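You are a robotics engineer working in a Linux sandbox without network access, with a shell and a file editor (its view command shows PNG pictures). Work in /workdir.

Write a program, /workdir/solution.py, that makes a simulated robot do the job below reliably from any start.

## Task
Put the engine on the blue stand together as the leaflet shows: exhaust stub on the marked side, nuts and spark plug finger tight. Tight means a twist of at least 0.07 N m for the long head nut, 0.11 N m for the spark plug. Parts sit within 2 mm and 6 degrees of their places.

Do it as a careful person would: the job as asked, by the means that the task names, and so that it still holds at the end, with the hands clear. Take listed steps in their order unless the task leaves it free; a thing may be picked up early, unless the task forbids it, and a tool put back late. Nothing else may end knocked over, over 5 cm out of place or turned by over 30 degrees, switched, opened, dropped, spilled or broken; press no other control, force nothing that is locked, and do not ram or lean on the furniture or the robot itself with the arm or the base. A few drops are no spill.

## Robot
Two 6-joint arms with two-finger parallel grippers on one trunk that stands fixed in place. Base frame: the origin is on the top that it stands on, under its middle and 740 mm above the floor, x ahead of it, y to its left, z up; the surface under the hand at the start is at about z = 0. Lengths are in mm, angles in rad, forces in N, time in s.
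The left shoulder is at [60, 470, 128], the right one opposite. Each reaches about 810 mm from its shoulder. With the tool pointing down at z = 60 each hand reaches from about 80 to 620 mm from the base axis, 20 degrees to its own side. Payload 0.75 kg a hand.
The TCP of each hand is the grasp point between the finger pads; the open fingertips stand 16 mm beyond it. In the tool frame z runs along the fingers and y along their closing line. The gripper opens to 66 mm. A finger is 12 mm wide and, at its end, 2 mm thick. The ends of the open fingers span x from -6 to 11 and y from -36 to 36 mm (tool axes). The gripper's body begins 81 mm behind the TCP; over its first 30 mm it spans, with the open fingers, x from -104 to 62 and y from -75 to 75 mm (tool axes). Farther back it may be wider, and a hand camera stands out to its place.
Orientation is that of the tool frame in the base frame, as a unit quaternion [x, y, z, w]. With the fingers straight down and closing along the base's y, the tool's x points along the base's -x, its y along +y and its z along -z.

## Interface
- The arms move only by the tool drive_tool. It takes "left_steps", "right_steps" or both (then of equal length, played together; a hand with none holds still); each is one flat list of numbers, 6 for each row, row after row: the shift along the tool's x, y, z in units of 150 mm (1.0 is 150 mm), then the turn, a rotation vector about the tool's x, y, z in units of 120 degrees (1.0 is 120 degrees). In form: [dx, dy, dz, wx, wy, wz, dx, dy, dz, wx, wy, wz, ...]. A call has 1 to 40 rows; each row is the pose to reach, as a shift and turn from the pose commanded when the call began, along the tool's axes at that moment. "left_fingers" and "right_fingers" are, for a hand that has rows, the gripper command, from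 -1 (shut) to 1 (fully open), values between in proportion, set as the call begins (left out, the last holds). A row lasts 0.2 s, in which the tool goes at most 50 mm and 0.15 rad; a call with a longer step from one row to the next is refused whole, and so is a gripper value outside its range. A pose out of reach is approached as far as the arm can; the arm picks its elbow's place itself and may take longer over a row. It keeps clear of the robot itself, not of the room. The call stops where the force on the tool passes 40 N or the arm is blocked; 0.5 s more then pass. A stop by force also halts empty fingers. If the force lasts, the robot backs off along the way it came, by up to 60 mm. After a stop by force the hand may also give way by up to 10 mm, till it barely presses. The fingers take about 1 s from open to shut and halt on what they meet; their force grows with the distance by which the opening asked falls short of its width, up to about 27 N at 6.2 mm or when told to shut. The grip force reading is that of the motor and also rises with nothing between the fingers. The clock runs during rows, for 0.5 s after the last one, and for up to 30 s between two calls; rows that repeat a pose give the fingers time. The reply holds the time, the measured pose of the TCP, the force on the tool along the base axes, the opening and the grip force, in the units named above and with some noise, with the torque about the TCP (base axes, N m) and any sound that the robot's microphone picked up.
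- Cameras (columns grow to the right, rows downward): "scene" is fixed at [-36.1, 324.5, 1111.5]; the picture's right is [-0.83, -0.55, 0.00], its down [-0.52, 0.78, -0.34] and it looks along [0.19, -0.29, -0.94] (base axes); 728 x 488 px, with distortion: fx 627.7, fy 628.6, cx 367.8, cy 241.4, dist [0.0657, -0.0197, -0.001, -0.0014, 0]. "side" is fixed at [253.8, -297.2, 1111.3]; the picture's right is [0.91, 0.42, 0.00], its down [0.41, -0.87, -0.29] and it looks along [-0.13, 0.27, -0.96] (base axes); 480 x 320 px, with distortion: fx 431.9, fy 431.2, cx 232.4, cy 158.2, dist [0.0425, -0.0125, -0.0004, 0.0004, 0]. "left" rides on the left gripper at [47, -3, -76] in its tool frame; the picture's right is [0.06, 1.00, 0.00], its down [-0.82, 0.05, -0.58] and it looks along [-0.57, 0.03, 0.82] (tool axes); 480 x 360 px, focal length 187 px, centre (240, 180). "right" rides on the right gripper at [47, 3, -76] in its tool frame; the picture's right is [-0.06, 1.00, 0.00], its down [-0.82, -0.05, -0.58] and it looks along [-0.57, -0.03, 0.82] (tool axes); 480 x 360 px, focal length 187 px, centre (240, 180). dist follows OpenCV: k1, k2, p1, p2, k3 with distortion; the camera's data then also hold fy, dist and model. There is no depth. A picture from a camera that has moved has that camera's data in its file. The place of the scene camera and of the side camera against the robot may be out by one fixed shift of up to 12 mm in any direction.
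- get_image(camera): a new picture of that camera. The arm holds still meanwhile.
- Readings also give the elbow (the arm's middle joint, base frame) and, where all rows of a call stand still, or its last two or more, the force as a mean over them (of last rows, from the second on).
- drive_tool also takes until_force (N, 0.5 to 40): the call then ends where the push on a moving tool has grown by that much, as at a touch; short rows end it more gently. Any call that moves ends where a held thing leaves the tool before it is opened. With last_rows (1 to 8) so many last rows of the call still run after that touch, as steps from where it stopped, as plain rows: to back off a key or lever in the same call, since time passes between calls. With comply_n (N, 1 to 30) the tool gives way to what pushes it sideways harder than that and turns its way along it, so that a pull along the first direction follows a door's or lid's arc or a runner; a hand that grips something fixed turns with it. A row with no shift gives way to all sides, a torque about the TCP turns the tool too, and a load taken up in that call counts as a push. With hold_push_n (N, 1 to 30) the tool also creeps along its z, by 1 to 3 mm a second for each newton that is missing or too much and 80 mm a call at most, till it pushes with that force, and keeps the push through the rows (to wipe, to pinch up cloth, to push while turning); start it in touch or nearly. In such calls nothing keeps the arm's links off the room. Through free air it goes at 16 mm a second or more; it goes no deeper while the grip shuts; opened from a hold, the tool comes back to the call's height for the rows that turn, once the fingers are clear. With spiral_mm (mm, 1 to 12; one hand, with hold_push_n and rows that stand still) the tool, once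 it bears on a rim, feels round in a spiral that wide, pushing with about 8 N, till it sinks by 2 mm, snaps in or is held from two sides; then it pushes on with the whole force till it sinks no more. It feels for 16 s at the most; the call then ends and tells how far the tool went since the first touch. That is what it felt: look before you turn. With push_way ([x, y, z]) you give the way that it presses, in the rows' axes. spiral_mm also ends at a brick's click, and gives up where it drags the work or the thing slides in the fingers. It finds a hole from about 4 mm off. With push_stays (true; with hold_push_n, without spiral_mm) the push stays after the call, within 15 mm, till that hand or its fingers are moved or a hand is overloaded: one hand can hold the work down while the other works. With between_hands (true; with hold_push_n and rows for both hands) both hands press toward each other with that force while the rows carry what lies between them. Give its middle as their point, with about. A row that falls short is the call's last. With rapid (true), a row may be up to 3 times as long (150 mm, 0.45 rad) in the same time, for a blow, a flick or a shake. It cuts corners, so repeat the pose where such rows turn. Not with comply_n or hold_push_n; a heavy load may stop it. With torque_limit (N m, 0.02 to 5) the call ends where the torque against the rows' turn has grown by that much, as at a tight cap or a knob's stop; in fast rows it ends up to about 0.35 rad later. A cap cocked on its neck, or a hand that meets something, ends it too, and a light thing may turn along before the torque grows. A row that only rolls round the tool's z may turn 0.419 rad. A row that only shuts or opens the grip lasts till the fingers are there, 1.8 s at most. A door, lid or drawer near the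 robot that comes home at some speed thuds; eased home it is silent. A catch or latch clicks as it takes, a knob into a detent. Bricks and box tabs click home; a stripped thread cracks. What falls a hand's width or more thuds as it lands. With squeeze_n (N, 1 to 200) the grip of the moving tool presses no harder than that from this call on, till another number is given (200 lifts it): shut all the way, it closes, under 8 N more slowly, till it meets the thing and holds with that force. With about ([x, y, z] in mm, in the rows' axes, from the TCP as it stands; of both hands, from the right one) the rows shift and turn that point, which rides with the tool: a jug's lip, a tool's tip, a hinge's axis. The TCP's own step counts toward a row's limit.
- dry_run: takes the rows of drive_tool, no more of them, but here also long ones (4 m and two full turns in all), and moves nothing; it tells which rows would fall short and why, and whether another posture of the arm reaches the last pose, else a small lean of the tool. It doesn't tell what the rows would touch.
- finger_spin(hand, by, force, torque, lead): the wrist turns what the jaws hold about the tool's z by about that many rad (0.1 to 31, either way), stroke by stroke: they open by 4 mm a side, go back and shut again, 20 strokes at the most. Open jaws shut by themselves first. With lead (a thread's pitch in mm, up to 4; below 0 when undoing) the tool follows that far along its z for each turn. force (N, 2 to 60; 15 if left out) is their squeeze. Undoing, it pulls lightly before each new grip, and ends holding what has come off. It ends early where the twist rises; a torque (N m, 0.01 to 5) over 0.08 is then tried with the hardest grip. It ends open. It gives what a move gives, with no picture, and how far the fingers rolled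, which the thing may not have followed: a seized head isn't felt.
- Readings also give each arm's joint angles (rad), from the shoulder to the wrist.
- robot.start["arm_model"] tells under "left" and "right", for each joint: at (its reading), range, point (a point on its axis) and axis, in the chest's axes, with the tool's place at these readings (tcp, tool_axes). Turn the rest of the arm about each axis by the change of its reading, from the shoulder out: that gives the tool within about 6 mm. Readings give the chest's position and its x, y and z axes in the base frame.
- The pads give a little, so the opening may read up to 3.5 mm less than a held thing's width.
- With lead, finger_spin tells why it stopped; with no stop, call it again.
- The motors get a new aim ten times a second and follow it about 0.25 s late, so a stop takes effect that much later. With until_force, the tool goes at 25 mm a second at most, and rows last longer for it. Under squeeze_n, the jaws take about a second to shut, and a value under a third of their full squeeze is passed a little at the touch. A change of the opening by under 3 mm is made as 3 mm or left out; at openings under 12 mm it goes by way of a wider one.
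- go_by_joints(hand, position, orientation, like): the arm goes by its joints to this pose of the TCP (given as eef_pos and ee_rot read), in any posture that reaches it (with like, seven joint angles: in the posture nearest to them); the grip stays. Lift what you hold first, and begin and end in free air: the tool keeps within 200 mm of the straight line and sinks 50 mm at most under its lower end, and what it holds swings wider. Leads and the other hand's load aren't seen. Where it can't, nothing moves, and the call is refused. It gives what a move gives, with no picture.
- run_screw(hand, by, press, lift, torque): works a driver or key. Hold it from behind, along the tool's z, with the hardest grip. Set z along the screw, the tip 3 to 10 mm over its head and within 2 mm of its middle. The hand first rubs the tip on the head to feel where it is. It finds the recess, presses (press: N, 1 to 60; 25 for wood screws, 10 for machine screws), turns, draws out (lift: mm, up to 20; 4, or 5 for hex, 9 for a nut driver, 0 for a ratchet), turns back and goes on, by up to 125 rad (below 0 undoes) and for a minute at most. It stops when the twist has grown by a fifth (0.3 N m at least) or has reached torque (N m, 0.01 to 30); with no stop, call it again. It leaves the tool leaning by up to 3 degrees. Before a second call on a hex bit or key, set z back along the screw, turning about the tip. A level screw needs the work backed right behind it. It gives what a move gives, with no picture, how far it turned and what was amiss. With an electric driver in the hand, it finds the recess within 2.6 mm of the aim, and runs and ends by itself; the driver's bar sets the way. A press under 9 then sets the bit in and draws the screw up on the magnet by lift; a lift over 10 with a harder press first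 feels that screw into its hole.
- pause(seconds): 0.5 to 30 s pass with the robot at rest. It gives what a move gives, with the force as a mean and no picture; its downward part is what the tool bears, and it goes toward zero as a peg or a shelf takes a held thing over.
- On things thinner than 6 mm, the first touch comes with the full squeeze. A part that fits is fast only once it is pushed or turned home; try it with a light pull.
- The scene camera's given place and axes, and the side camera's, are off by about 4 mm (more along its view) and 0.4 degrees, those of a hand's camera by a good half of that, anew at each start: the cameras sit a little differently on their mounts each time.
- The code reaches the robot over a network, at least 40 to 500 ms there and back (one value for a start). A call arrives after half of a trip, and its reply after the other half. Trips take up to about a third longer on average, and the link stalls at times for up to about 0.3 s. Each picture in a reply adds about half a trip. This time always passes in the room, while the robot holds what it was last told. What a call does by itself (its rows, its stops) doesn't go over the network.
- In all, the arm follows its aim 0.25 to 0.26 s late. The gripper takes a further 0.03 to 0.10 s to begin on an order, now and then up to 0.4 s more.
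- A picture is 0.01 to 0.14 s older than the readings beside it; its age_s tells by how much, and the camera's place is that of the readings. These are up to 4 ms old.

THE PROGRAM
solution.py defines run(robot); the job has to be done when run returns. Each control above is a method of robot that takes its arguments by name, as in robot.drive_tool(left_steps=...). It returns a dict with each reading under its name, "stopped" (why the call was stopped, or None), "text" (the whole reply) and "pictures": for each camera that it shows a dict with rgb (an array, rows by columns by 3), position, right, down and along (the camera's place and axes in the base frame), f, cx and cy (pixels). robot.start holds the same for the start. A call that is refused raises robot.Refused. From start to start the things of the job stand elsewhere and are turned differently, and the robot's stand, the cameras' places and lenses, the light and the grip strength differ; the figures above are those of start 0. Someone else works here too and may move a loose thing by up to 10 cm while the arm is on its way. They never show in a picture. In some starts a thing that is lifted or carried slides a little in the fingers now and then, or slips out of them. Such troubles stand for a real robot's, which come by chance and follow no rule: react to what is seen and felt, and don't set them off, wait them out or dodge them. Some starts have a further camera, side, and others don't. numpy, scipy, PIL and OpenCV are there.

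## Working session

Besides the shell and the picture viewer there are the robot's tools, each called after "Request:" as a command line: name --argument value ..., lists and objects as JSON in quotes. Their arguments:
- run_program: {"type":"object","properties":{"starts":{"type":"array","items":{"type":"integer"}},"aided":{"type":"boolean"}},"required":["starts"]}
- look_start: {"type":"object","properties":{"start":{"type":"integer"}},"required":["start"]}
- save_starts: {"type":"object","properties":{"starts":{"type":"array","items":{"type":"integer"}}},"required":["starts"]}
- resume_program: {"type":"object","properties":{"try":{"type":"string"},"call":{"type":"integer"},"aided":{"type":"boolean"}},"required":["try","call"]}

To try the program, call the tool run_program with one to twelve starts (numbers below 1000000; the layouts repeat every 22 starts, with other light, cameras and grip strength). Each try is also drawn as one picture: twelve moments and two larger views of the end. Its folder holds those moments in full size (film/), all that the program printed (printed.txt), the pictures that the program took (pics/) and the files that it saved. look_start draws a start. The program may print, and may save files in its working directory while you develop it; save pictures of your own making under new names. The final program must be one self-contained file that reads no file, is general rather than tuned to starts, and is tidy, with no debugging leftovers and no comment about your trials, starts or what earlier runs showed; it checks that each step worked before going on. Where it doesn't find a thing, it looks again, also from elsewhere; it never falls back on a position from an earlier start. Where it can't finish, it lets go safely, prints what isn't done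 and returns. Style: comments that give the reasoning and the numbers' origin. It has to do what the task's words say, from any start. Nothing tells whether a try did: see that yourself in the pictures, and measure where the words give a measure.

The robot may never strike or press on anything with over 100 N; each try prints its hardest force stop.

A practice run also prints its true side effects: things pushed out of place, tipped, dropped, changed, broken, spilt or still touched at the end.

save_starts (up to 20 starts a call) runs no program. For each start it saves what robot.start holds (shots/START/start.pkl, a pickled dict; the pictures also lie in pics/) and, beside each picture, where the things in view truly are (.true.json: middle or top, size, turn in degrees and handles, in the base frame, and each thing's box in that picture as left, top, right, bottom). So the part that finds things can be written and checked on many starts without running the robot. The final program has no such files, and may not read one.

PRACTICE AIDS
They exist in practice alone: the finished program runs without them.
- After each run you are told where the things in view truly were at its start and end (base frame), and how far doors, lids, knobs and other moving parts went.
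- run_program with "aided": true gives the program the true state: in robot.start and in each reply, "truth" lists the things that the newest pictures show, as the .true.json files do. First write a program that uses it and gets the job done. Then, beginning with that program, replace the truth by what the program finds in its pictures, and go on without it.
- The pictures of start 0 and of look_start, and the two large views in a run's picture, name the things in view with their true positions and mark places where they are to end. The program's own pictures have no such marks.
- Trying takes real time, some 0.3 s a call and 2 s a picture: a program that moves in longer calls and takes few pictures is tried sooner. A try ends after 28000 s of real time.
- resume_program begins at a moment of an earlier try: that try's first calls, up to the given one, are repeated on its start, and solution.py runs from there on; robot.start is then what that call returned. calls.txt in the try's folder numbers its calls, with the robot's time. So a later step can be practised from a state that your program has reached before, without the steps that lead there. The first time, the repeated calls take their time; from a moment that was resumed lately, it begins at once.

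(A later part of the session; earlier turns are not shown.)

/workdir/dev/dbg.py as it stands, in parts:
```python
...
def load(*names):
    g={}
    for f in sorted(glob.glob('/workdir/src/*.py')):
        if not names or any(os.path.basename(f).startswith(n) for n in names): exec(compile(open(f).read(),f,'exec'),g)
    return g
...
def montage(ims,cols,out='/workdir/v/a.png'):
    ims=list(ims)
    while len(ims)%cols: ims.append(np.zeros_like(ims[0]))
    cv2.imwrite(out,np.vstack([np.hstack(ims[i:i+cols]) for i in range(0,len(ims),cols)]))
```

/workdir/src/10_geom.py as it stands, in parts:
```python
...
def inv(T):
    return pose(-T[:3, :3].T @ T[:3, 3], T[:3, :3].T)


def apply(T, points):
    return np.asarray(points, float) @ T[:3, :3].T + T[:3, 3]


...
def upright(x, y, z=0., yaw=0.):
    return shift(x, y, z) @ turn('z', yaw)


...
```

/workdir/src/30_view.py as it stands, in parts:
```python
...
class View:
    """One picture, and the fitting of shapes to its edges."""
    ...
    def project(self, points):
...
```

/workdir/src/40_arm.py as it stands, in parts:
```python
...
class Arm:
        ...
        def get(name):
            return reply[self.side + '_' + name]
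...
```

```bash
cd /workdir && for f in build.py hooks.py x1.py x4.py x6.py x7.py x8.py sag.py off.py show.py dbg.py lay.py; do echo "=== $f"; cat dev/$f; done
```

```text
=== build.py
"""build.py [final | exp.py [mark.pkl]]"""
import sys,glob,pickle,zlib,base64
src=''.join(open(f).read() for f in sorted(glob.glob('/workdir/src/*.py')))
if sys.argv[1]!='final':
    src+=open('/workdir/dev/hooks.py').read()
    if len(sys.argv)>2:
        m=pickle.load(open(sys.argv[2],'rb')); b=pickle.load(open('/workdir/shots/0/start.pkl','rb')); b.pop('pictures'); m['base']=b
        src+='\nBLOB=%r\n'%base64.b64encode(zlib.compress(pickle.dumps(m))).decode()
        print('resume at call',m['calls'])
    src+='\n'+open(sys.argv[1]).read()
open('/workdir/solution.py','w').write(src)
compile(src,'solution.py','exec')
=== hooks.py


# ---- development hooks
import pickle, os, time, traceback
np.set_printoptions(suppress=True, linewidth=220, precision=2)


class Tap:
    def __init__(s, robot, calls=0):
        s._r, s.start, s.Refused, s.calls, s.t, s.log = robot, robot.start, robot.Refused, calls, 0, []

    def __getattr__(s, name):
        f = getattr(s._r, name)
        def g(**kw):
            r = f(**kw)
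            s.calls += 1
            s.t = r.get('time_s', s.t)
            s.log.append((s.calls, name, kw, {k: v for k, v in r.items() if k != 'pictures'}))
            if name not in ('drive_tool', 'get_image') or r.get('stopped') or 'sound' in r['text'] or 'reach' in r['text'] or 'hear' in r['text']:
                print('   #%d %s:' % (s.calls, name), {k: v for k, v in kw.items() if 'steps' not in k}, r.get('stopped'), '|', ' '.join(l for l in r['text'].split('\n') if not l.startswith(('left_', 'right_', 'chest')))[:700])
            return r
        return g


def state(job_or_world):
    w = getattr(job_or_world, 'world', job_or_world)
    return dict(parent=dict(w.parent), value={k: v.copy() for k, v in w.value.items()}, slot=dict(w.slot), cov=w.cov.copy(), last_q=dict(w.last_q),
                arms={s: {k: (v.copy() if hasattr(v, 'copy') else v) for k, v in vars(a).items() if k not in ('robot', 'reply')} for s, a in w.arms.items()})


def restore(w, st):
    for k in ('parent', 'value', 'slot', 'cov', 'last_q'):
        setattr(w, k, st[k])
    for s, a in w.arms.items():
        vars(a).update(st['arms'][s])


TAP = [None]
LOOKS = []
_see = World.see
def see(self, view, camera, name, others=(), **kw):
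    before = inv(self.where(camera)) @ self.where(name)
    if not hasattr(view, 'rec'):
        st = state(self); st['cov'] = st['cov'].astype(np.float32)
        view.rec = dict(call=TAP[0].calls, camera=camera, before=st, png=cv2.imencode('.png', view.rgb)[1], focal=view.focal, centre=view.centre, dist=view.dist, seen=[])
        LOOKS.append(view.rec)
    share = _see(self, view, camera, name, others, **kw)
    after = inv(self.where(camera)) @ self.where(name)
    view.rec['seen'].append((name, list(others), share))
    view.rec['after'] = {k: v.copy() for k, v in self.value.items()}, dict(self.parent)
    if name not in SIDES or share < .6:
        d = untwist(inv(before) @ after) / spread(1, 1)
        print('   #%d see %s %s%s %.2f moved %s' % (TAP[0].calls, camera[0], name, '+' * bool(others), share, d))
    return share
World.see = see

_drive = Arm.drive
def drive(self, rows, *a, **kw):
    q0 = self.q
    r = _drive(self, rows, *a, **kw)
    A, B, C = (links(self.side, q)[1] for q in (q0, rows[-1], self.q))
    print('   #%d t%.0f %s n%d by %s miss %s dq %s F %s' % (TAP[0].calls, TAP[0].t, self.side[0], len(rows), B[:3, 3] - A[:3, 3], C[:3, 3] - B[:3, 3], self.q - rows[-1], self.force))
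    return r
Arm.drive = drive

_fingers = Arm.fingers
def fingers(self, width, *a, **kw):
    A = links(self.side, self.q)[1]
    r = _fingers(self, width, *a, **kw)
    print('   #%d t%.0f %s fingers %.1f -> %.1f force %.1f moved %s' % (TAP[0].calls, TAP[0].t, self.side[0], width, self.width, self.reply[self.side + '_grasp_force'], links(self.side, self.q)[1][:3, 3] - A[:3, 3]))
    return r
Arm.fingers = fingers


def mark(job, label, **extra):
    print('== mark', label, 'call', TAP[0].calls, 't', TAP[0].t, flush=True)
    own = {k: v for k, v in vars(job).items() if k not in ('robot', 'world', 'hands')}
    pickle.dump(dict(state=state(job), calls=TAP[0].calls, own=own, homes={s: h.home for s, h in job.hands.items()}, extra=extra,
                     pictures={s: TAP[0].start['pictures'][s] for s in SIDES}), open('mark_%04d.pkl' % TAP[0].calls, 'wb'))


def resumed(robot, blob):
    import base64, zlib
    m = pickle.loads(zlib.decompress(base64.b64decode(blob)))
    TAP[0].calls = m['calls']
    true_start = robot.start
    robot.start = dict(m['base'], pictures=m['pictures'])
    job = Job(robot)
    restore(job.world, m['state'])
    vars(job).update(m['own'])
    for s, h in job.hands.items():
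        h.home = m['homes'][s]
    return job, m['extra']


def wrapped(main):
    def run(robot):
        TAP[0] = Tap(robot)
        t0 = time.time()
        try:
            main(TAP[0])
        except Exception:
            print(traceback.format_exc())
        print('calls', TAP[0].calls, 'robot s', TAP[0].t, 'real s %.0f' % (time.time() - t0), 'cpu %.0f' % time.process_time())
        pickle.dump(LOOKS, open('looks.pkl', 'wb'))
        pickle.dump(TAP[0].log, open('calls.pkl', 'wb'))
    return run
=== x1.py
def main(robot):
    job = Job(robot)
    job.survey()
    for side in ('left', 'right'):
        hand = job.hands[side]
        job.use(hand)
        job.calibrate(hand)
    for seat in SEATS[:3]:
        mark(job, seat.kind)
        plan, name = job.choose(seat)
        print('plan', name, plan.hand.side, plan.drop, plan.merit, lean(plan.hold @ DOWN), plan.hold[2, 0])
        job.use(plan.hand)
        job.take(plan, name)
        mark(job, 'taken', plan=(plan.hand.side, plan.hold, plan.place, plan.drop), name=name)
        job.set_on(plan, name, seat)
        job.lower(plan, name)
        job.let_go(plan, name, seat)
    mark(job, 'end')
run = wrapped(main)
=== x4.py
def main(robot):
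    job, extra = resumed(robot, BLOB)
    done = len(job.world.carried_by('crankcase'))
    for seat in SEATS[done:UPTO]:
        mark(job, seat.kind)
        plan, name = job.choose(seat)
        print('plan', name, plan.hand.side, plan.drop, plan.merit, lean(plan.hold @ DOWN), plan.hold[2, 0])
        job.use(plan.hand)
        job.take(plan, name)
        mark(job, 'taken', plan=(plan.hand.side, plan.hold, plan.place, plan.drop), name=name)
        job.set_on(plan, name, seat)
        job.lower(plan, name)
        job.let_go(plan, name, seat)
    mark(job, 'end')
UPTO = 10
run = wrapped(main)
=== x6.py
def main(robot):
    job, extra = resumed(robot, BLOB)
    world = job.world
    for seat in SEATS[10:14]:
        try:
            plan, name = job.choose(seat)
            print('plan', seat.place[:2, 3], name, plan.hand.side, plan.drop, plan.merit, lean(plan.hold @ DOWN), plan.hold[2, 0])
        except Trouble as e:
            print(e)
    seat = SEATS[13]
    plan, name = job.choose(seat)
    hand = plan.hand; arm = hand.arm
    job.take(plan, name)
    hand.go(shift(0, 0, seat.hover) @ job.goal(plan, name))
    job.watch(hand, name, 1, 3)
    hand.slide(shift(0, 0, seat.entry + 12) @ job.goal(plan, name))
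    hand.sink(job.goal(plan, name), seat.entry + np.linspace(11, 5, 3))
    job.watch(hand, name)
    print('over', job.offset(plan, name)[:3, 3] - (0, 0, seat.entry), lean(job.offset(plan, name)))
    hand.sink(job.goal(plan, name), seat.entry + np.array([4, 3, 2.3, 1.6, .9, .2, -.5, -1.2, -2, -3, -4]), free=False)
    job.watch(hand, name, .5, 3)
    print('after', job.offset(plan, name)[:3, 3] - (0, 0, seat.entry), lean(job.offset(plan, name)), hand.arm.force)
    mark(job, 'nut on', plan=(plan.hand.side, plan.hold, plan.place, plan.drop), name=name)
    for by in (3, 6):
        q0 = arm.q
        r = robot.finger_spin(hand=hand.side, by=by, lead=1., torque=.15)
        print(r['text'])
        arm.read(r)
        print(arm.q - q0, links(hand.side, arm.q)[1][:3, 3] - links(hand.side, q0)[1][:3, 3])
        world.put(name, 'crankcase', shift(0, 0, seat.entry - 2) @ plan.place, spread((1, 1, 2), (3, 3, 30)))
        hand.look(*job.landmarks(), name)
        print('spun', job.offset(plan, name)[:3, 3] - (0, 0, seat.entry), lean(job.offset(plan, name)), heading(job.offset(plan, name)))
    mark(job, 'spun', plan=(plan.hand.side, plan.hold, plan.place, plan.drop), name=name)
run = wrapped(main)
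=== x7.py
def main(robot):
    job, extra = resumed(robot, BLOB)
    world = job.world
    side, hold, place, drop = extra['plan']; name = extra['name']
    hand = job.hands[side]; arm = hand.arm; seat = SEATS[13]
    plan = Plan(hand, GRIPS['nut'][0], hold, place, drop, 0)
    def show(label):
        T = job.offset(plan, name)
        print(label, T[:3, 3], 'lean %.1f heading %.1f' % (lean(T), heading(T)), 'nut in tool', apply(inv(hand.tool()) @ world.where(name), (0, 0, 11)), 'rel yaw %.1f' % wrap(heading(inv(hand.tool() @ DOWN) @ world.where(name)) - 30, 60))
    arm.fingers(20)
    world.hand_over(name, 'crankcase', spread((.5, .5, 2), (3, 3, 3)))
    hand.look(*job.landmarks(), name)
    show('free')
    back = 60 * int((arm.q[5] + 172) / 60)
    arm.roll(-back)
    hand.look(*job.landmarks(), name)
    show('back')
    for k in range(9):
        arm.fingers(0)
        by = 60 * int((172 - arm.q[5]) / 60)
        got = arm.roll(by, torque_limit=.12)
        print('rolled', by, got, 'torque', arm.reply[side + '_torque'], 'F', arm.force, 'w', arm.width, 't', TAP[0].t)
        stopped = arm.stopped
        arm.fingers(20)
        world.value[name] = world.value[name] @ shift(0, 0, -got / 360) @ turn('z', -got)
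        world.loosen(name, spread((.2, .2, .5), (1, 1, 6)))
        hand.look(*job.landmarks(), name)
        show('stroke')
        if stopped:
            mark(job, 'stopped', **extra)
        arm.roll(-60 * int((arm.q[5] + 172) / 60))
    mark(job, 'spun', **extra)
run = wrapped(main)
=== x8.py
def main(robot):
    job, extra = resumed(robot, BLOB)
    world = job.world
    side, hold, place, drop = extra['plan']; name = extra['name']
    hand = job.hands[side]; arm = hand.arm; seat = SEATS[13]
    plan = Plan(hand, GRIPS['nut'][0], hold, place, drop, 0)
    def show(label):
        T = job.offset(plan, name)
        print(label, T[:3, 3], 'lean %.1f heading %.1f' % (lean(T), heading(T)), 'nut in tool', apply(inv(hand.tool()) @ world.where(name), (0, 0, 11)), 'rel yaw %.1f' % wrap(heading(inv(hand.tool() @ DOWN) @ world.where(name)) - 30, 60))
    hand.lift(5)
    hand.slide(hand.tool() @ shift(*(apply(inv(hand.tool()) @ world.where(name), (0, 0, 11)) - (0, 0, 9))), pace=2)
    hand.look(*job.landmarks(), name)
    show('there')
    arm.fingers(0)
    q0 = arm.q[5]; total = 0
    for step in [1] * 6 + [2] * 6 + [4] * 4:
        arm.roll(step); total += step
        print('cmd', total, 'got %.1f' % (arm.q[5] - q0), 'torque', arm.reply[side + '_torque'], 'w', arm.width, arm.reply[side + '_grasp_force'])
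    arm.fingers(20)
    world.loosen(name, spread((.2, .2, .5), (1, 1, 10)))
    hand.look(*job.landmarks(), name)
    show('end')
run = wrapped(main)
=== sag.py
from dbg import *
globals().update(load('1','4'))
np.set_printoptions(suppress=True,precision=2,linewidth=200)
def chain(parts,start):
    S=pickle.load(open(f'/workdir/shots/{start}/start.pkl','rb'))
    def rd(r,s): return joints(s,pose(r[s+'_eef_pos'],Rotation.from_quat(r[s+'_ee_rot']).as_matrix()))
    cmd={s:links(s,rd(S,s)-np.array([0,.7,.5,0,0,0]))[1] for s in SIDES}; q={s:rd(S,s) for s in SIDES}; out=[]
    way={s:np.zeros(6) for s in SIDES}
    for run,a,b in parts:
        for n,name,kw,r in pickle.load(open(glob.glob('/workdir/runs/%03d*/calls.pkl'%run)[0],'rb')):
            if not a<=n<=b or name!='drive_tool': continue
            for s in SIDES:
                if s+'_steps' in kw:
                    rows=np.reshape(kw[s+'_steps'],(-1,6))*spread(150,120)
                    A=np.array([joints(s,cmd[s])]+[joints(s,cmd[s]@twist(v)) for v in rows])
                    cmd[s]=cmd[s]@twist(rows[-1]); new=rd(r,s)
                    out.append(dict(n=n,s=s,aims=A,q0=q[s],q=new,stop=r['stopped'],fing=s+'_fingers' in kw,F=r[s+'_contact_force'],w=r[s+'_grip_width'],gf=r[s+'_grasp_force']))
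                    q[s]=new
    return out
D=chain([(14,1,16),(15,17,110),(16,111,168),(18,169,193),(20,194,292),(21,293,310),(22,311,356)],22)
if __name__=='__main__':
    for d in D:
        if d['s']=='right' and (d['n']>290 or d['n']<45): print(d['n'],'F' if d['fing'] else ' ',len(d['aims'])-1,'q',d['q'].round(1),'moved',(d['q']-d['q0']).round(1),'err',d['q']-d['aims'][-1])
=== off.py
# a perfect arm without pictures, to shake out slips in the code
from dbg import *
import time
g={}; exec(open('/workdir/solution.py').read(),g); globals().update({k:v for k,v in g.items() if not k.startswith('__')})
class Fake:
    class Refused(Exception): pass
    def __init__(s,i):
        s.start=pickle.load(open(f'/workdir/shots/{i}/start.pkl','rb')); s.r={k:v for k,v in s.start.items() if k!='pictures'}
        s.cmd={h:links(h,joints(h,pose(s.r[h+'_eef_pos'],Rotation.from_quat(s.r[h+'_ee_rot']).as_matrix()))-np.array([0,.7,.5,0,0,0]))[1] for h in SIDES}
    def get_image(s,camera):
        p=dict(s.start['pictures'][camera]); p['rgb']=p['rgb']*0+100
        return dict(pictures={camera:p},text='',stopped=None)
    def drive_tool(s,**kw):
        for h in SIDES:
            if h+'_steps' in kw:
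                rows=np.reshape(kw[h+'_steps'],(-1,6))*spread(150,120); last=np.eye(4)
                for r in rows:
                    d,a=gap(last,twist(r)); assert d<50 and a<8.5,(d,a); last=twist(r)
                s.cmd[h]=s.cmd[h]@last; T=links(h,joints(h,s.cmd[h])+np.array([0,.7,.5,0,0,0]))[1]
                s.r[h+'_eef_pos']=T[:3,3]; s.r[h+'_ee_rot']=Rotation.from_matrix(T[:3,:3]).as_quat()
            if h+'_fingers' in kw: s.r[h+'_grip_width']=33*(kw[h+'_fingers']+1)
        return dict(s.r,text='')
if __name__=='__main__':
    os.makedirs('/tmp/off',exist_ok=True); os.chdir('/tmp/off'); run(Fake(int(sys.argv[1])))
=== show.py
"""show.py run call call ... : overlays of the looks"""
from dbg import *
globals().update(load('1','2','3','4','5'))
def world_of(rec,after=True):
    class R: start=pickle.load(open('/workdir/shots/0/start.pkl','rb'))
    W=World({s:Arm(R,s) for s in SIDES}); st=rec['before']
    for k in('parent','value','slot','last_q'): setattr(W,k,dict(st[k]))
    W.cov=st['cov'].astype(float)
    for s,a in W.arms.items(): vars(a).update(st['arms'][s])
    if after: W.value,W.parent=map(dict,rec['after'])
    return W
def view_of(rec):
    return View(dict(rgb=cv2.imdecode(rec['png'],1),f=rec['focal'][0],fy=rec['focal'][1],cx=rec['centre'][0]+.5,cy=rec['centre'][1]+.5,dist=rec['dist'],position=[0,0,0],right=[1,0,0],down=[0,1,0],along=[0,0,1]))
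def looks(run): return pickle.load(open(glob.glob('/workdir/runs/%03d*/looks.pkl'%int(run))[0],'rb'))
if __name__=='__main__':
    L=looks(sys.argv[1]); ims=[]; box=eval(os.environ.get('BOX','(140,40,340,240)')); size=int(os.environ.get('SZ',480)); raw=os.environ.get('RAW')
    for rec in L:
        if len(sys.argv)==2 or str(rec['call']) in sys.argv[2:]:
            W=world_of(rec); v=view_of(rec); c=rec['camera']
            items=[(W.shape(n,o),inv(W.where(c))@W.where(n),W.covers(c,[n]+o)) for n,o,s in rec['seen'] if W.parent.get(n,1)]
            lab='%d '%rec['call']+' '.join('%s %.2f'%(n[:5],s) for n,o,s in rec['seen'][1:])
            if raw!='only': ims.append(overlay(v,items,box=box,size=size,label=lab))
            if raw: ims.append(overlay(v,[],box=box,size=size,label=lab))
    montage(ims,min(len(ims),1920//size))
=== dbg.py
import pickle,glob,os,sys
def load(*names):
    g={}
    for f in sorted(glob.glob('/workdir/src/*.py')):
        if not names or any(os.path.basename(f).startswith(n) for n in names): exec(compile(open(f).read(),f,'exec'),g)
    return g
import numpy as np,cv2
def overlay(view,items,sc=4,box=None,pad=12,size=None,label=''):
    pts=[view.sight(s,T,c)[1] for s,T,c in items]
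    al=np.vstack(pts) if len(pts) and sum(map(len,pts)) else np.array([[150,0],[330,200]])
    if box is None:
        lo,hi=al.min(0)-pad,al.max(0)+pad; c=(lo+hi)/2; h=(hi-lo).max()/2
        box=(c[0]-h,c[1]-h,c[0]+h,c[1]+h)
    if size: sc=size/(box[2]-box[0])
    M=np.array([[sc,0,-box[0]*sc],[0,sc,-box[1]*sc]],float)
    im=cv2.warpAffine(np.ascontiguousarray(view.rgb[:,:,::-1]),M,(int(round((box[2]-box[0])*sc)),int(round((box[3]-box[1])*sc))),flags=cv2.INTER_CUBIC)
    for k,p in enumerate(pts):
        for u in p@M[:,:2].T+M[:,2]: cv2.circle(im,(int(u[0]*16),int(u[1]*16)),14,[(0,0,255),(0,255,0),(255,255,0),(255,0,255)][k%4],-1,cv2.LINE_AA,4)
    cv2.putText(im,str(label),(4,16),0,.5,(0,255,255),1,cv2.LINE_AA)
    return im
def montage(ims,cols,out='/workdir/v/a.png'):
    ims=list(ims)
    while len(ims)%cols: ims.append(np.zeros_like(ims[0]))
    cv2.imwrite(out,np.vstack([np.hstack(ims[i:i+cols]) for i in range(0,len(ims),cols)]))
=== lay.py
import json,glob,pickle
for i in range(22):
    T={}
    for f in glob.glob(f'/workdir/shots/{i}/pics/*.true.json'):
        for t in json.load(open(f))['things']: T.setdefault(t['name'],{})[tuple(t['centre'])]=t
    s=pickle.load(open(f'/workdir/shots/{i}/start.pkl','rb'))
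    def g(n): 
        return ' '.join('%4.0f,%4.0f/%4.0f'%(t['centre'][0],t['centre'][1],t['yaw']) for t in T.get(n,{}).values())
    print(i,'side' in s['pictures'],'|cyl',g('cylinder'),'|head',g('cylinder head'),'|bg',g('base gasket'),'|hg',g('head gasket'),'|plug',g('spark plug'),'|dow',g('dowel sleeve'),'|leaf',g('engine leaflet'), [round(x) for x in s['pictures']['scene']['position']])
```

View /workdir/start0/pics/000_scene.png

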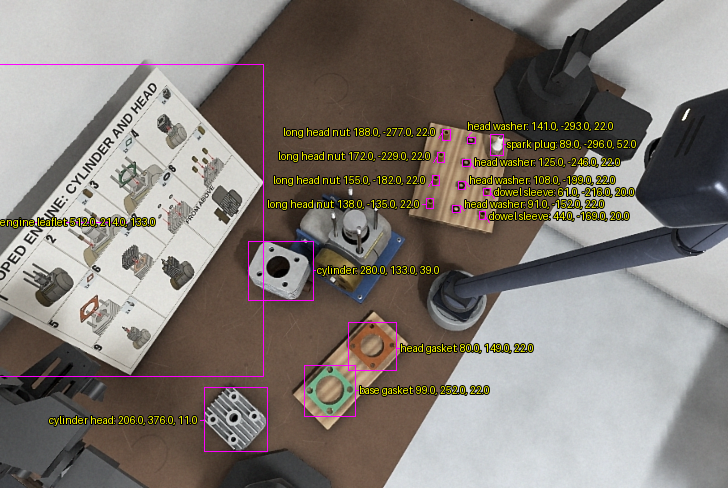

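```bash
cd /workdir && ls v runs/00[3-6]*/pics runs/003_start0 | head -100; cat runs/023_start22/printed.txt | cut -c1-260; cat runs/022_start22/printed.txt | grep -v " see " | cut -c1-260
```

```text
runs/003_start0:
calls.txt
film
film.png
pics
printed.txt
solution.py

runs/003_start0/pics:
000_left.json
000_left.png
000_right.json
000_right.png
000_scene.json
000_scene.png
000_side.json
000_side.png
003_left.json
003_left.png

runs/004_start0/pics:
000_left.json
000_left.png
000_right.json
000_right.png
000_scene.json
000_scene.png
000_side.json
000_side.png
003_left.json
003_left.png
006_left.json
006_left.png
008_left.json
008_left.png
010_left.json
010_left.png
012_left.json
012_left.png
015_left.json
015_left.png
017_left.json
017_left.png
019_left.json
019_left.png
023_right.json
023_right.png
025_right.json
025_right.png
028_right.json
028_right.png
030_right.json
030_right.png
034_right.json
034_right.png
036_right.json
036_right.png
038_right.json
038_right.png
040_right.json
040_right.png
043_left.json
043_left.png
045_left.json
045_left.png
047_left.json
047_left.png
049_left.json
049_left.png
052_left.json
052_left.png

runs/005_start0/pics:
000_left.json
000_left.png
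000_right.json
000_right.png
000_scene.json
000_scene.png
000_side.json
000_side.png

runs/006_start0/pics:
000_left.json
000_left.png
000_right.json
000_right.png
000_scene.json
000_scene.png
000_side.json
000_side.png

v:
a.png
b.png
g0.png
g1.png
g2.png
g3.png
sc0.png
   #359 t693 r n1 by [-0.   -0.02  5.  ] miss [0.4  1.02 6.4 ] dq [-0.   -0.31 -0.64 -0.01 -0.09 -0.09] F [ 0.2 -2.2 -1.8]
   #360 t696 r n11 by [  0.1   -0.94 -21.05] miss [-1.1  -1.66  5.55] dq [ 0.05 -0.54 -0.2   0.01  0.41 -0.37] F [2.2 5.2 1.8]
   #361 see r crankcase 0.81 moved [ 0.02  0.17  0.16  0.04  0.   -0.03]
   #361 see r cylinder 0.74 moved [ 0.06  0.01 -0.02 -0.02  0.01 -0.02]
   #361 see r head 0.86 moved [ 0.05 -0.01 -0.01 -0.02 -0.   -0.05]
   #361 see r nut 7 0.88 moved [ 0.02  0.01  0.03 -0.11  0.24 -0.23]
there [-0.28 -0.08 -0.66] lean 0.6 heading 44.2 nut in tool [ 0.18 -1.24 14.54] rel yaw -1.8
   #362 t698 r fingers 0.0 -> 11.0 force 26.8 moved [ 0.9  0.9 -0.1]
cmd 1 got 0.3 torque [-0.23, 0.11, 0.06] w 11.0 27.4
cmd 2 got 1.6 torque [-0.05, 0.08, -0.01] w 11.0 27.1
cmd 3 got 2.3 torque [-0.11, 0.05, 0.11] w 11.0 27.3
cmd 4 got 3.2 torque [-0.16, 0.15, 0.08] w 11.0 26.9
cmd 5 got 4.2 torque [-0.04, 0.08, 0.08] w 11.0 27.2
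cmd 6 got 5.4 torque [-0.08, 0.08, 0.14] w 11.0 27.2
cmd 8 got 7.4 torque [-0.1, 0.1, 0.14] w 11.0 26.8
cmd 10 got 9.1 torque [-0.03, 0.12, 0.15] w 11.0 27.1
cmd 12 got 11.4 torque [0.01, 0.07, 0.15] w 11.2 26.7
cmd 14 got 13.3 torque [-0.07, 0.15, 0.19] w 11.2 27.0
cmd 16 got 15.3 torque [-0.17, 0.14, 0.15] w 11.3 26.6
cmd 18 got 17.3 torque [-0.16, 0.14, 0.16] w 11.3 26.6
cmd 22 got 21.5 torque [-0.11, 0.08, 0.11] w 11.4 26.6
cmd 26 got 25.3 torque [-0.13, 0.18, 0.14] w 11.5 26.6
cmd 30 got 29.3 torque [-0.05, 0.13, 0.15] w 11.5 26.7
cmd 34 got 33.5 torque [-0.05, 0.11, 0.07] w 10.6 26.9
   #379 t717 r fingers 20.0 -> 20.6 force 0.1 moved [-0.3  1.2  0.4]
   #380 see r crankcase 0.79 moved [ 0.3  -0.13  0.1  -0.02 -0.05 -0.03]
   #380 see r cylinder 0.48 moved [-0.01  0.03 -0.03 -0.    0.01 -0.  ]
   #380 see r head 0.77 moved [-0.03 -0.08 -0.24 -0.04 -0.02 -0.07]
   #380 see r nut 7 0.87 moved [ 0.   -0.06 -0.03  0.32  0.38 -4.89]
end [-0.25 -0.12 -0.71] lean 1.0 heading 39.4 nut in tool [-1.95  0.15 15.17] rel yaw 27.0
calls 380 robot s 717.4 real s 63 cpu 3
   #311 t589 r fingers 20.0 -> 20.2 force 0.1 moved [-0.1 -0.3 -2. ]
free [-0.32  0.01  4.7 ] lean 0.4 heading 0.5 nut in tool [0.9  0.07 7.06] rel yaw 0.2
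back [-0.28 -0.02  4.83] lean 0.3 heading 0.4 nut in tool [ 0.51 -2.1   7.91] rel yaw 0.8
   #315 t596 r fingers 0.0 -> 10.1 force 26.8 moved [-1.   1.1  0.3]
rolled 300 299.48026389507436 torque [-0.02, 0.03, 0.04] F [2.4 5.3 1.5] w 10.1 t 599.6
   #317 t601 r fingers 20.0 -> 20.2 force 0.0 moved [-0.3 -2.   0.5]
stroke [-0.22  0.02  4.45] lean 0.1 heading 62.0 nut in tool [2.8  0.2  9.39] rel yaw 1.8
   #320 t607 r fingers 0.0 -> 10.8 force 26.4 moved [0.1 0.8 0.3]
rolled 300 299.11584423396505 torque [0.05, -0.05, 0.04] F [ 1.8  2.4 -0.1] w 10.1 t 611.5
   #322 t613 r fingers 20.0 -> 20.2 force 0.2 moved [ 0.1 -0.7 -0.1]
stroke [-0.22  0.06  3.91] lean 0.2 heading 122.4 nut in tool [ 0.73 -0.1  10.61] rel yaw 1.7
   #325 t618 r fingers 0.0 -> 10.9 force 26.6 moved [-1.2 -0.   0.4]
rolled 300 299.537060342207 torque [0.01, -0.07, 0.06] F [ 0.2  0.8 -0.2] w 10.2 t 623.0
   #327 t624 r fingers 20.0 -> 20.2 force 0.0 moved [-0.1 -1.   0.1]
stroke [-0.25  0.03  3.24] lean 0.3 heading -178.1 nut in tool [ 2.12 -0.03 12.03] rel yaw 1.8
   #330 t630 r fingers 0.0 -> 10.9 force 27.0 moved [0.1 0.6 0. ]
rolled 300 299.4814853109019 torque [0.0, 0.01, 0.04] F [ 1.3  3.6 -0.4] w 10.1 t 634.3
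   #332 t635 r fingers 20.0 -> 20.2 force 0.1 moved [ 0.  -0.8 -0.1]
stroke [-0.26 -0.03  2.59] lean 0.4 heading -120.0 nut in tool [ 0.75 -0.14 12.84] rel yaw -0.2
   #335 t641 r fingers 0.0 -> 10.9 force 27.2 moved [-0.5  0.1  0.1]
rolled 300 299.4785729435737 torque [0.1, 0.02, 0.08] F [-0.7 -0.7  0.2] w 10.3 t 645.9
   #337 t647 r fingers 20.0 -> 20.3 force 0.0 moved [ 0.2 -0.5  0. ]
stroke [-0.35 -0.03  1.84] lean 0.5 heading -58.9 nut in tool [ 1.23 -0.23 13.98] rel yaw 1.0
   #340 t653 r fingers 0.0 -> 10.9 force 27.1 moved [-0.8  1.5  0.3]
rolled 300 299.5774055353843 torque [-0.11, 0.01, 0.03] F [1.5 3.1 0.6] w 10.2 t 657.8
   #342 t659 r fingers 20.0 -> 20.2 force 0.1 moved [ 0.4 -0.2 -0.1]
stroke [-0.37  0.01  1.1 ] lean 0.5 heading 1.4 nut in tool [ 0.46 -0.39 14.52] rel yaw 1.1
   #345 t665 r fingers 0.0 -> 10.9 force 27.6 moved [-1.3  1.3  0.3]
rolled 300 299.10655435792626 torque [-0.12, -0.01, 0.03] F [2.6 4.9 2.7] w 10.1 t 669.6
   #347 t671 r fingers 20.0 -> 20.2 force 0.0 moved [ 0.3 -0.1  0. ]
stroke [-0.35 -0.03  0.45] lean 0.5 heading 61.0 nut in tool [ 0.23 -0.39 15.34] rel yaw 0.3
   #350 t676 r fingers 0.0 -> 10.6 force 27.0 moved [-0.1  0.2 -0. ]
rolled 300 299.6488364624006 torque [0.14, -0.07, 0.04] F [-0.1  1.  -0.2] w 10.1 t 680.8
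   #352 t682 r fingers 20.0 -> 20.2 force 0.0 moved [-0.6 -1.8 -0.2]
stroke [-0.37 -0.04 -0.31] lean 0.7 heading 121.4 nut in tool [ 1.7   0.31 17.8 ] rel yaw 1.1
   #355 t688 r fingers 0.0 -> 10.6 force 26.9 moved [-0.4  0.4  0. ]
   #356 drive_tool: {'torque_limit': 0.12} stopped in row 5 (right hand): the torque grew by the amount asked; the commanded pose is now the measured one | time_s: 689.8 right joints allow a turn about the tool's z of: [4.189, -1.745] stopped in row 5 (right h
rolled 300 75.25686949625454 torque [-0.08, 0.18, -0.18] F [0.8 0.  0.3] w 10.6 t 689.8
   #357 t691 r fingers 20.0 -> 20.5 force 0.1 moved [ 0.  0. -0.]
stroke [-0.27 -0.09 -0.72] lean 0.3 heading 44.4 nut in tool [ 0.99  0.45 18.69] rel yaw -1.0
== mark stopped call 358 t 691.0
== mark spun call 359 t 693.2
calls 359 robot s 693.2 real s 111 cpu 6
```

```bash
cd /workdir && cat dev/rect.py; cat > /tmp/leaf.py <<'E'
import sys; sys.path.insert(0,'/workdir/dev')
from dbg import *
import json
globals().update(load('1','2','3'))
best=[]
for i in range(24):
    s=pickle.load(open(f'/workdir/shots/{i}/start.pkl','rb'))
    v=View(s['pictures']['scene'])
    T=None
    for f in glob.glob(f'/workdir/shots/{i}/pics/*scene.true.json'):
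        for t in json.load(open(f))['things']:
            if t['name']=='engine leaflet': T=t
    if T is None: continue
    print(i,T['centre'],T['yaw'],T.get('box'), cv2.Laplacian(v.image.mean(2),cv2.CV_32F).std().round(2))
E
python3 /tmp/leaf.py
```

```text
from dbg import *
globals().update(load('1','2','3'))
ims=[]
for i in range(22):
    s=pickle.load(open(f'/workdir/shots/{i}/start.pkl','rb')); v=View(s['pictures']['scene'])
    X,Y=np.meshgrid(np.arange(750,-200,-4.),np.arange(750,-750,-4.),indexing='ij')
    P=np.c_[X.ravel(),Y.ravel(),0*X.ravel()]
    uv=v.project(apply(inv(v.place),P)).reshape(*X.shape,2).astype(np.float32)
    im=cv2.remap(np.ascontiguousarray(v.rgb[:,:,::-1]),uv[...,0],uv[...,1],cv2.INTER_LINEAR)
    for y in (-600,600): cv2.line(im,(int((750-y)/4),0),(int((750-y)/4),300),(0,0,255))
    cv2.line(im,(0,int((750-600)/4)),(400,int((750-600)/4)),(0,0,255))
    cv2.putText(im,str(i),(4,16),0,.5,(0,255,255),1)
    ims.append(im)
montage(ims,5)
0 [512.0, 214.0, 133.0] -86.0 [-10, 64, 263, 376] 12.78
1 [462.0, 282.0, 133.0] -105.0 [177, 33, 374, 232] 13.11
2 [439.0, 254.0, 133.0] -91.0 [-3, 51, 324, 360] 8.96
3 [424.0, 320.0, 133.0] -73.0 [61, 83, 319, 307] 13.59
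4 [467.0, 301.0, 133.0] -103.0 [219, 274, 315, 475] 7.28
5 [470.0, 279.0, 133.0] -84.0 [80, -11, 364, 151] 15.14
7 [437.0, 243.0, 133.0] -86.0 [86, 93, 359, 331] 10.88
8 [457.0, 274.0, 133.0] -92.0 [94, 183, 300, 387] 9.47
9 [451.0, 291.0, 133.0] -89.0 [26, 148, 295, 411] 9.27
10 [466.0, 364.0, 133.0] -79.0 [26, 53, 292, 290] 9.2
11 [478.0, 299.0, 133.0] -94.0 [485, 124, 743, 376] 13.34
13 [420.0, 327.0, 133.0] -78.0 [41, 25, 321, 220] 13.08
15 [471.0, 314.0, 133.0] -84.0 [132, 49, 341, 187] 7.83
17 [427.0, 209.0, 133.0] -79.0 [100, 8, 373, 290] 11.66
19 [399.0, 309.0, 133.0] -82.0 [206, 66, 350, 194] 5.42
20 [420.0, 313.0, 133.0] -95.0 [40, 115, 289, 260] 7.32
23 [462.0, 282.0, 133.0] -105.0 [231, 10, 413, 219] 9.02
```

View /workdir/v/b.png

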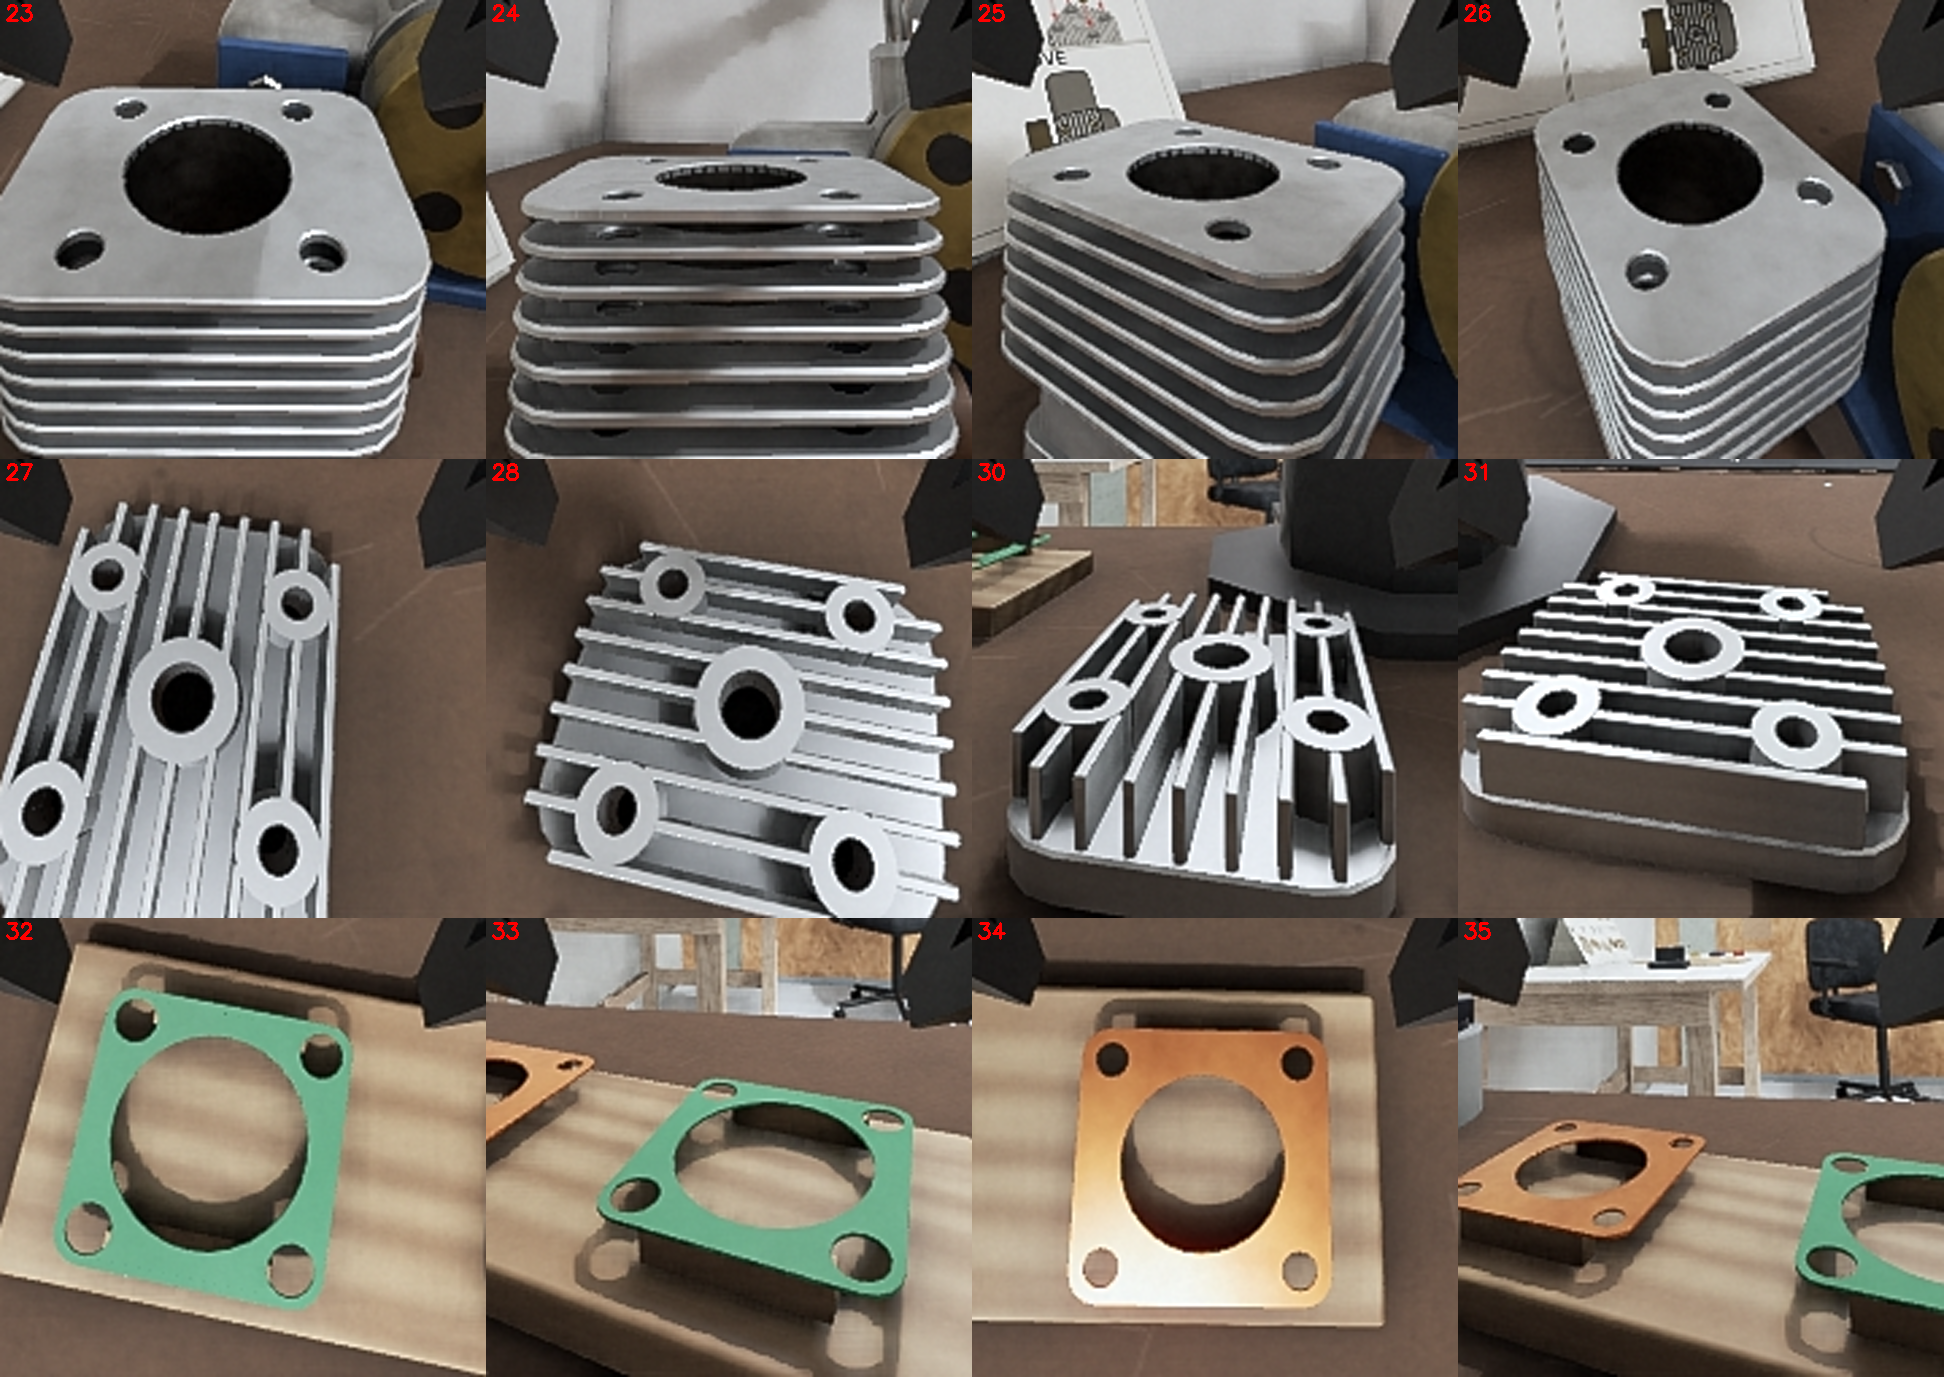

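```bash
cd /workdir && cat > /tmp/leaf.py <<'E'
import sys; sys.path.insert(0,'/workdir/dev')
from dbg import *
import json
globals().update(load('1','2','3'))
ims=[]
for i,c,yaw in ((0,(512,214),-86),(17,(427,209),-79)):
    s=pickle.load(open(f'/workdir/shots/{i}/start.pkl','rb'))
    v=View(s['pictures']['scene'])
    T=upright(*c,0,yaw)
    U,V=np.meshgrid(np.linspace(-225,225,1100),np.linspace(1.05,-.05,720))
    P=apply(T,np.c_[U.ravel(),-96.5*(1-V.ravel()),265*V.ravel()])
    uv=v.project(apply(inv(v.place),P)).reshape(*U.shape,2).astype(np.float32)
    ims.append(cv2.remap(np.ascontiguousarray(v.rgb[:,:,::-1]),uv[...,0],uv[...,1],cv2.INTER_CUBIC))
montage(ims,1)
E
python3 /tmp/leaf.py
```

```text
(no output)
```

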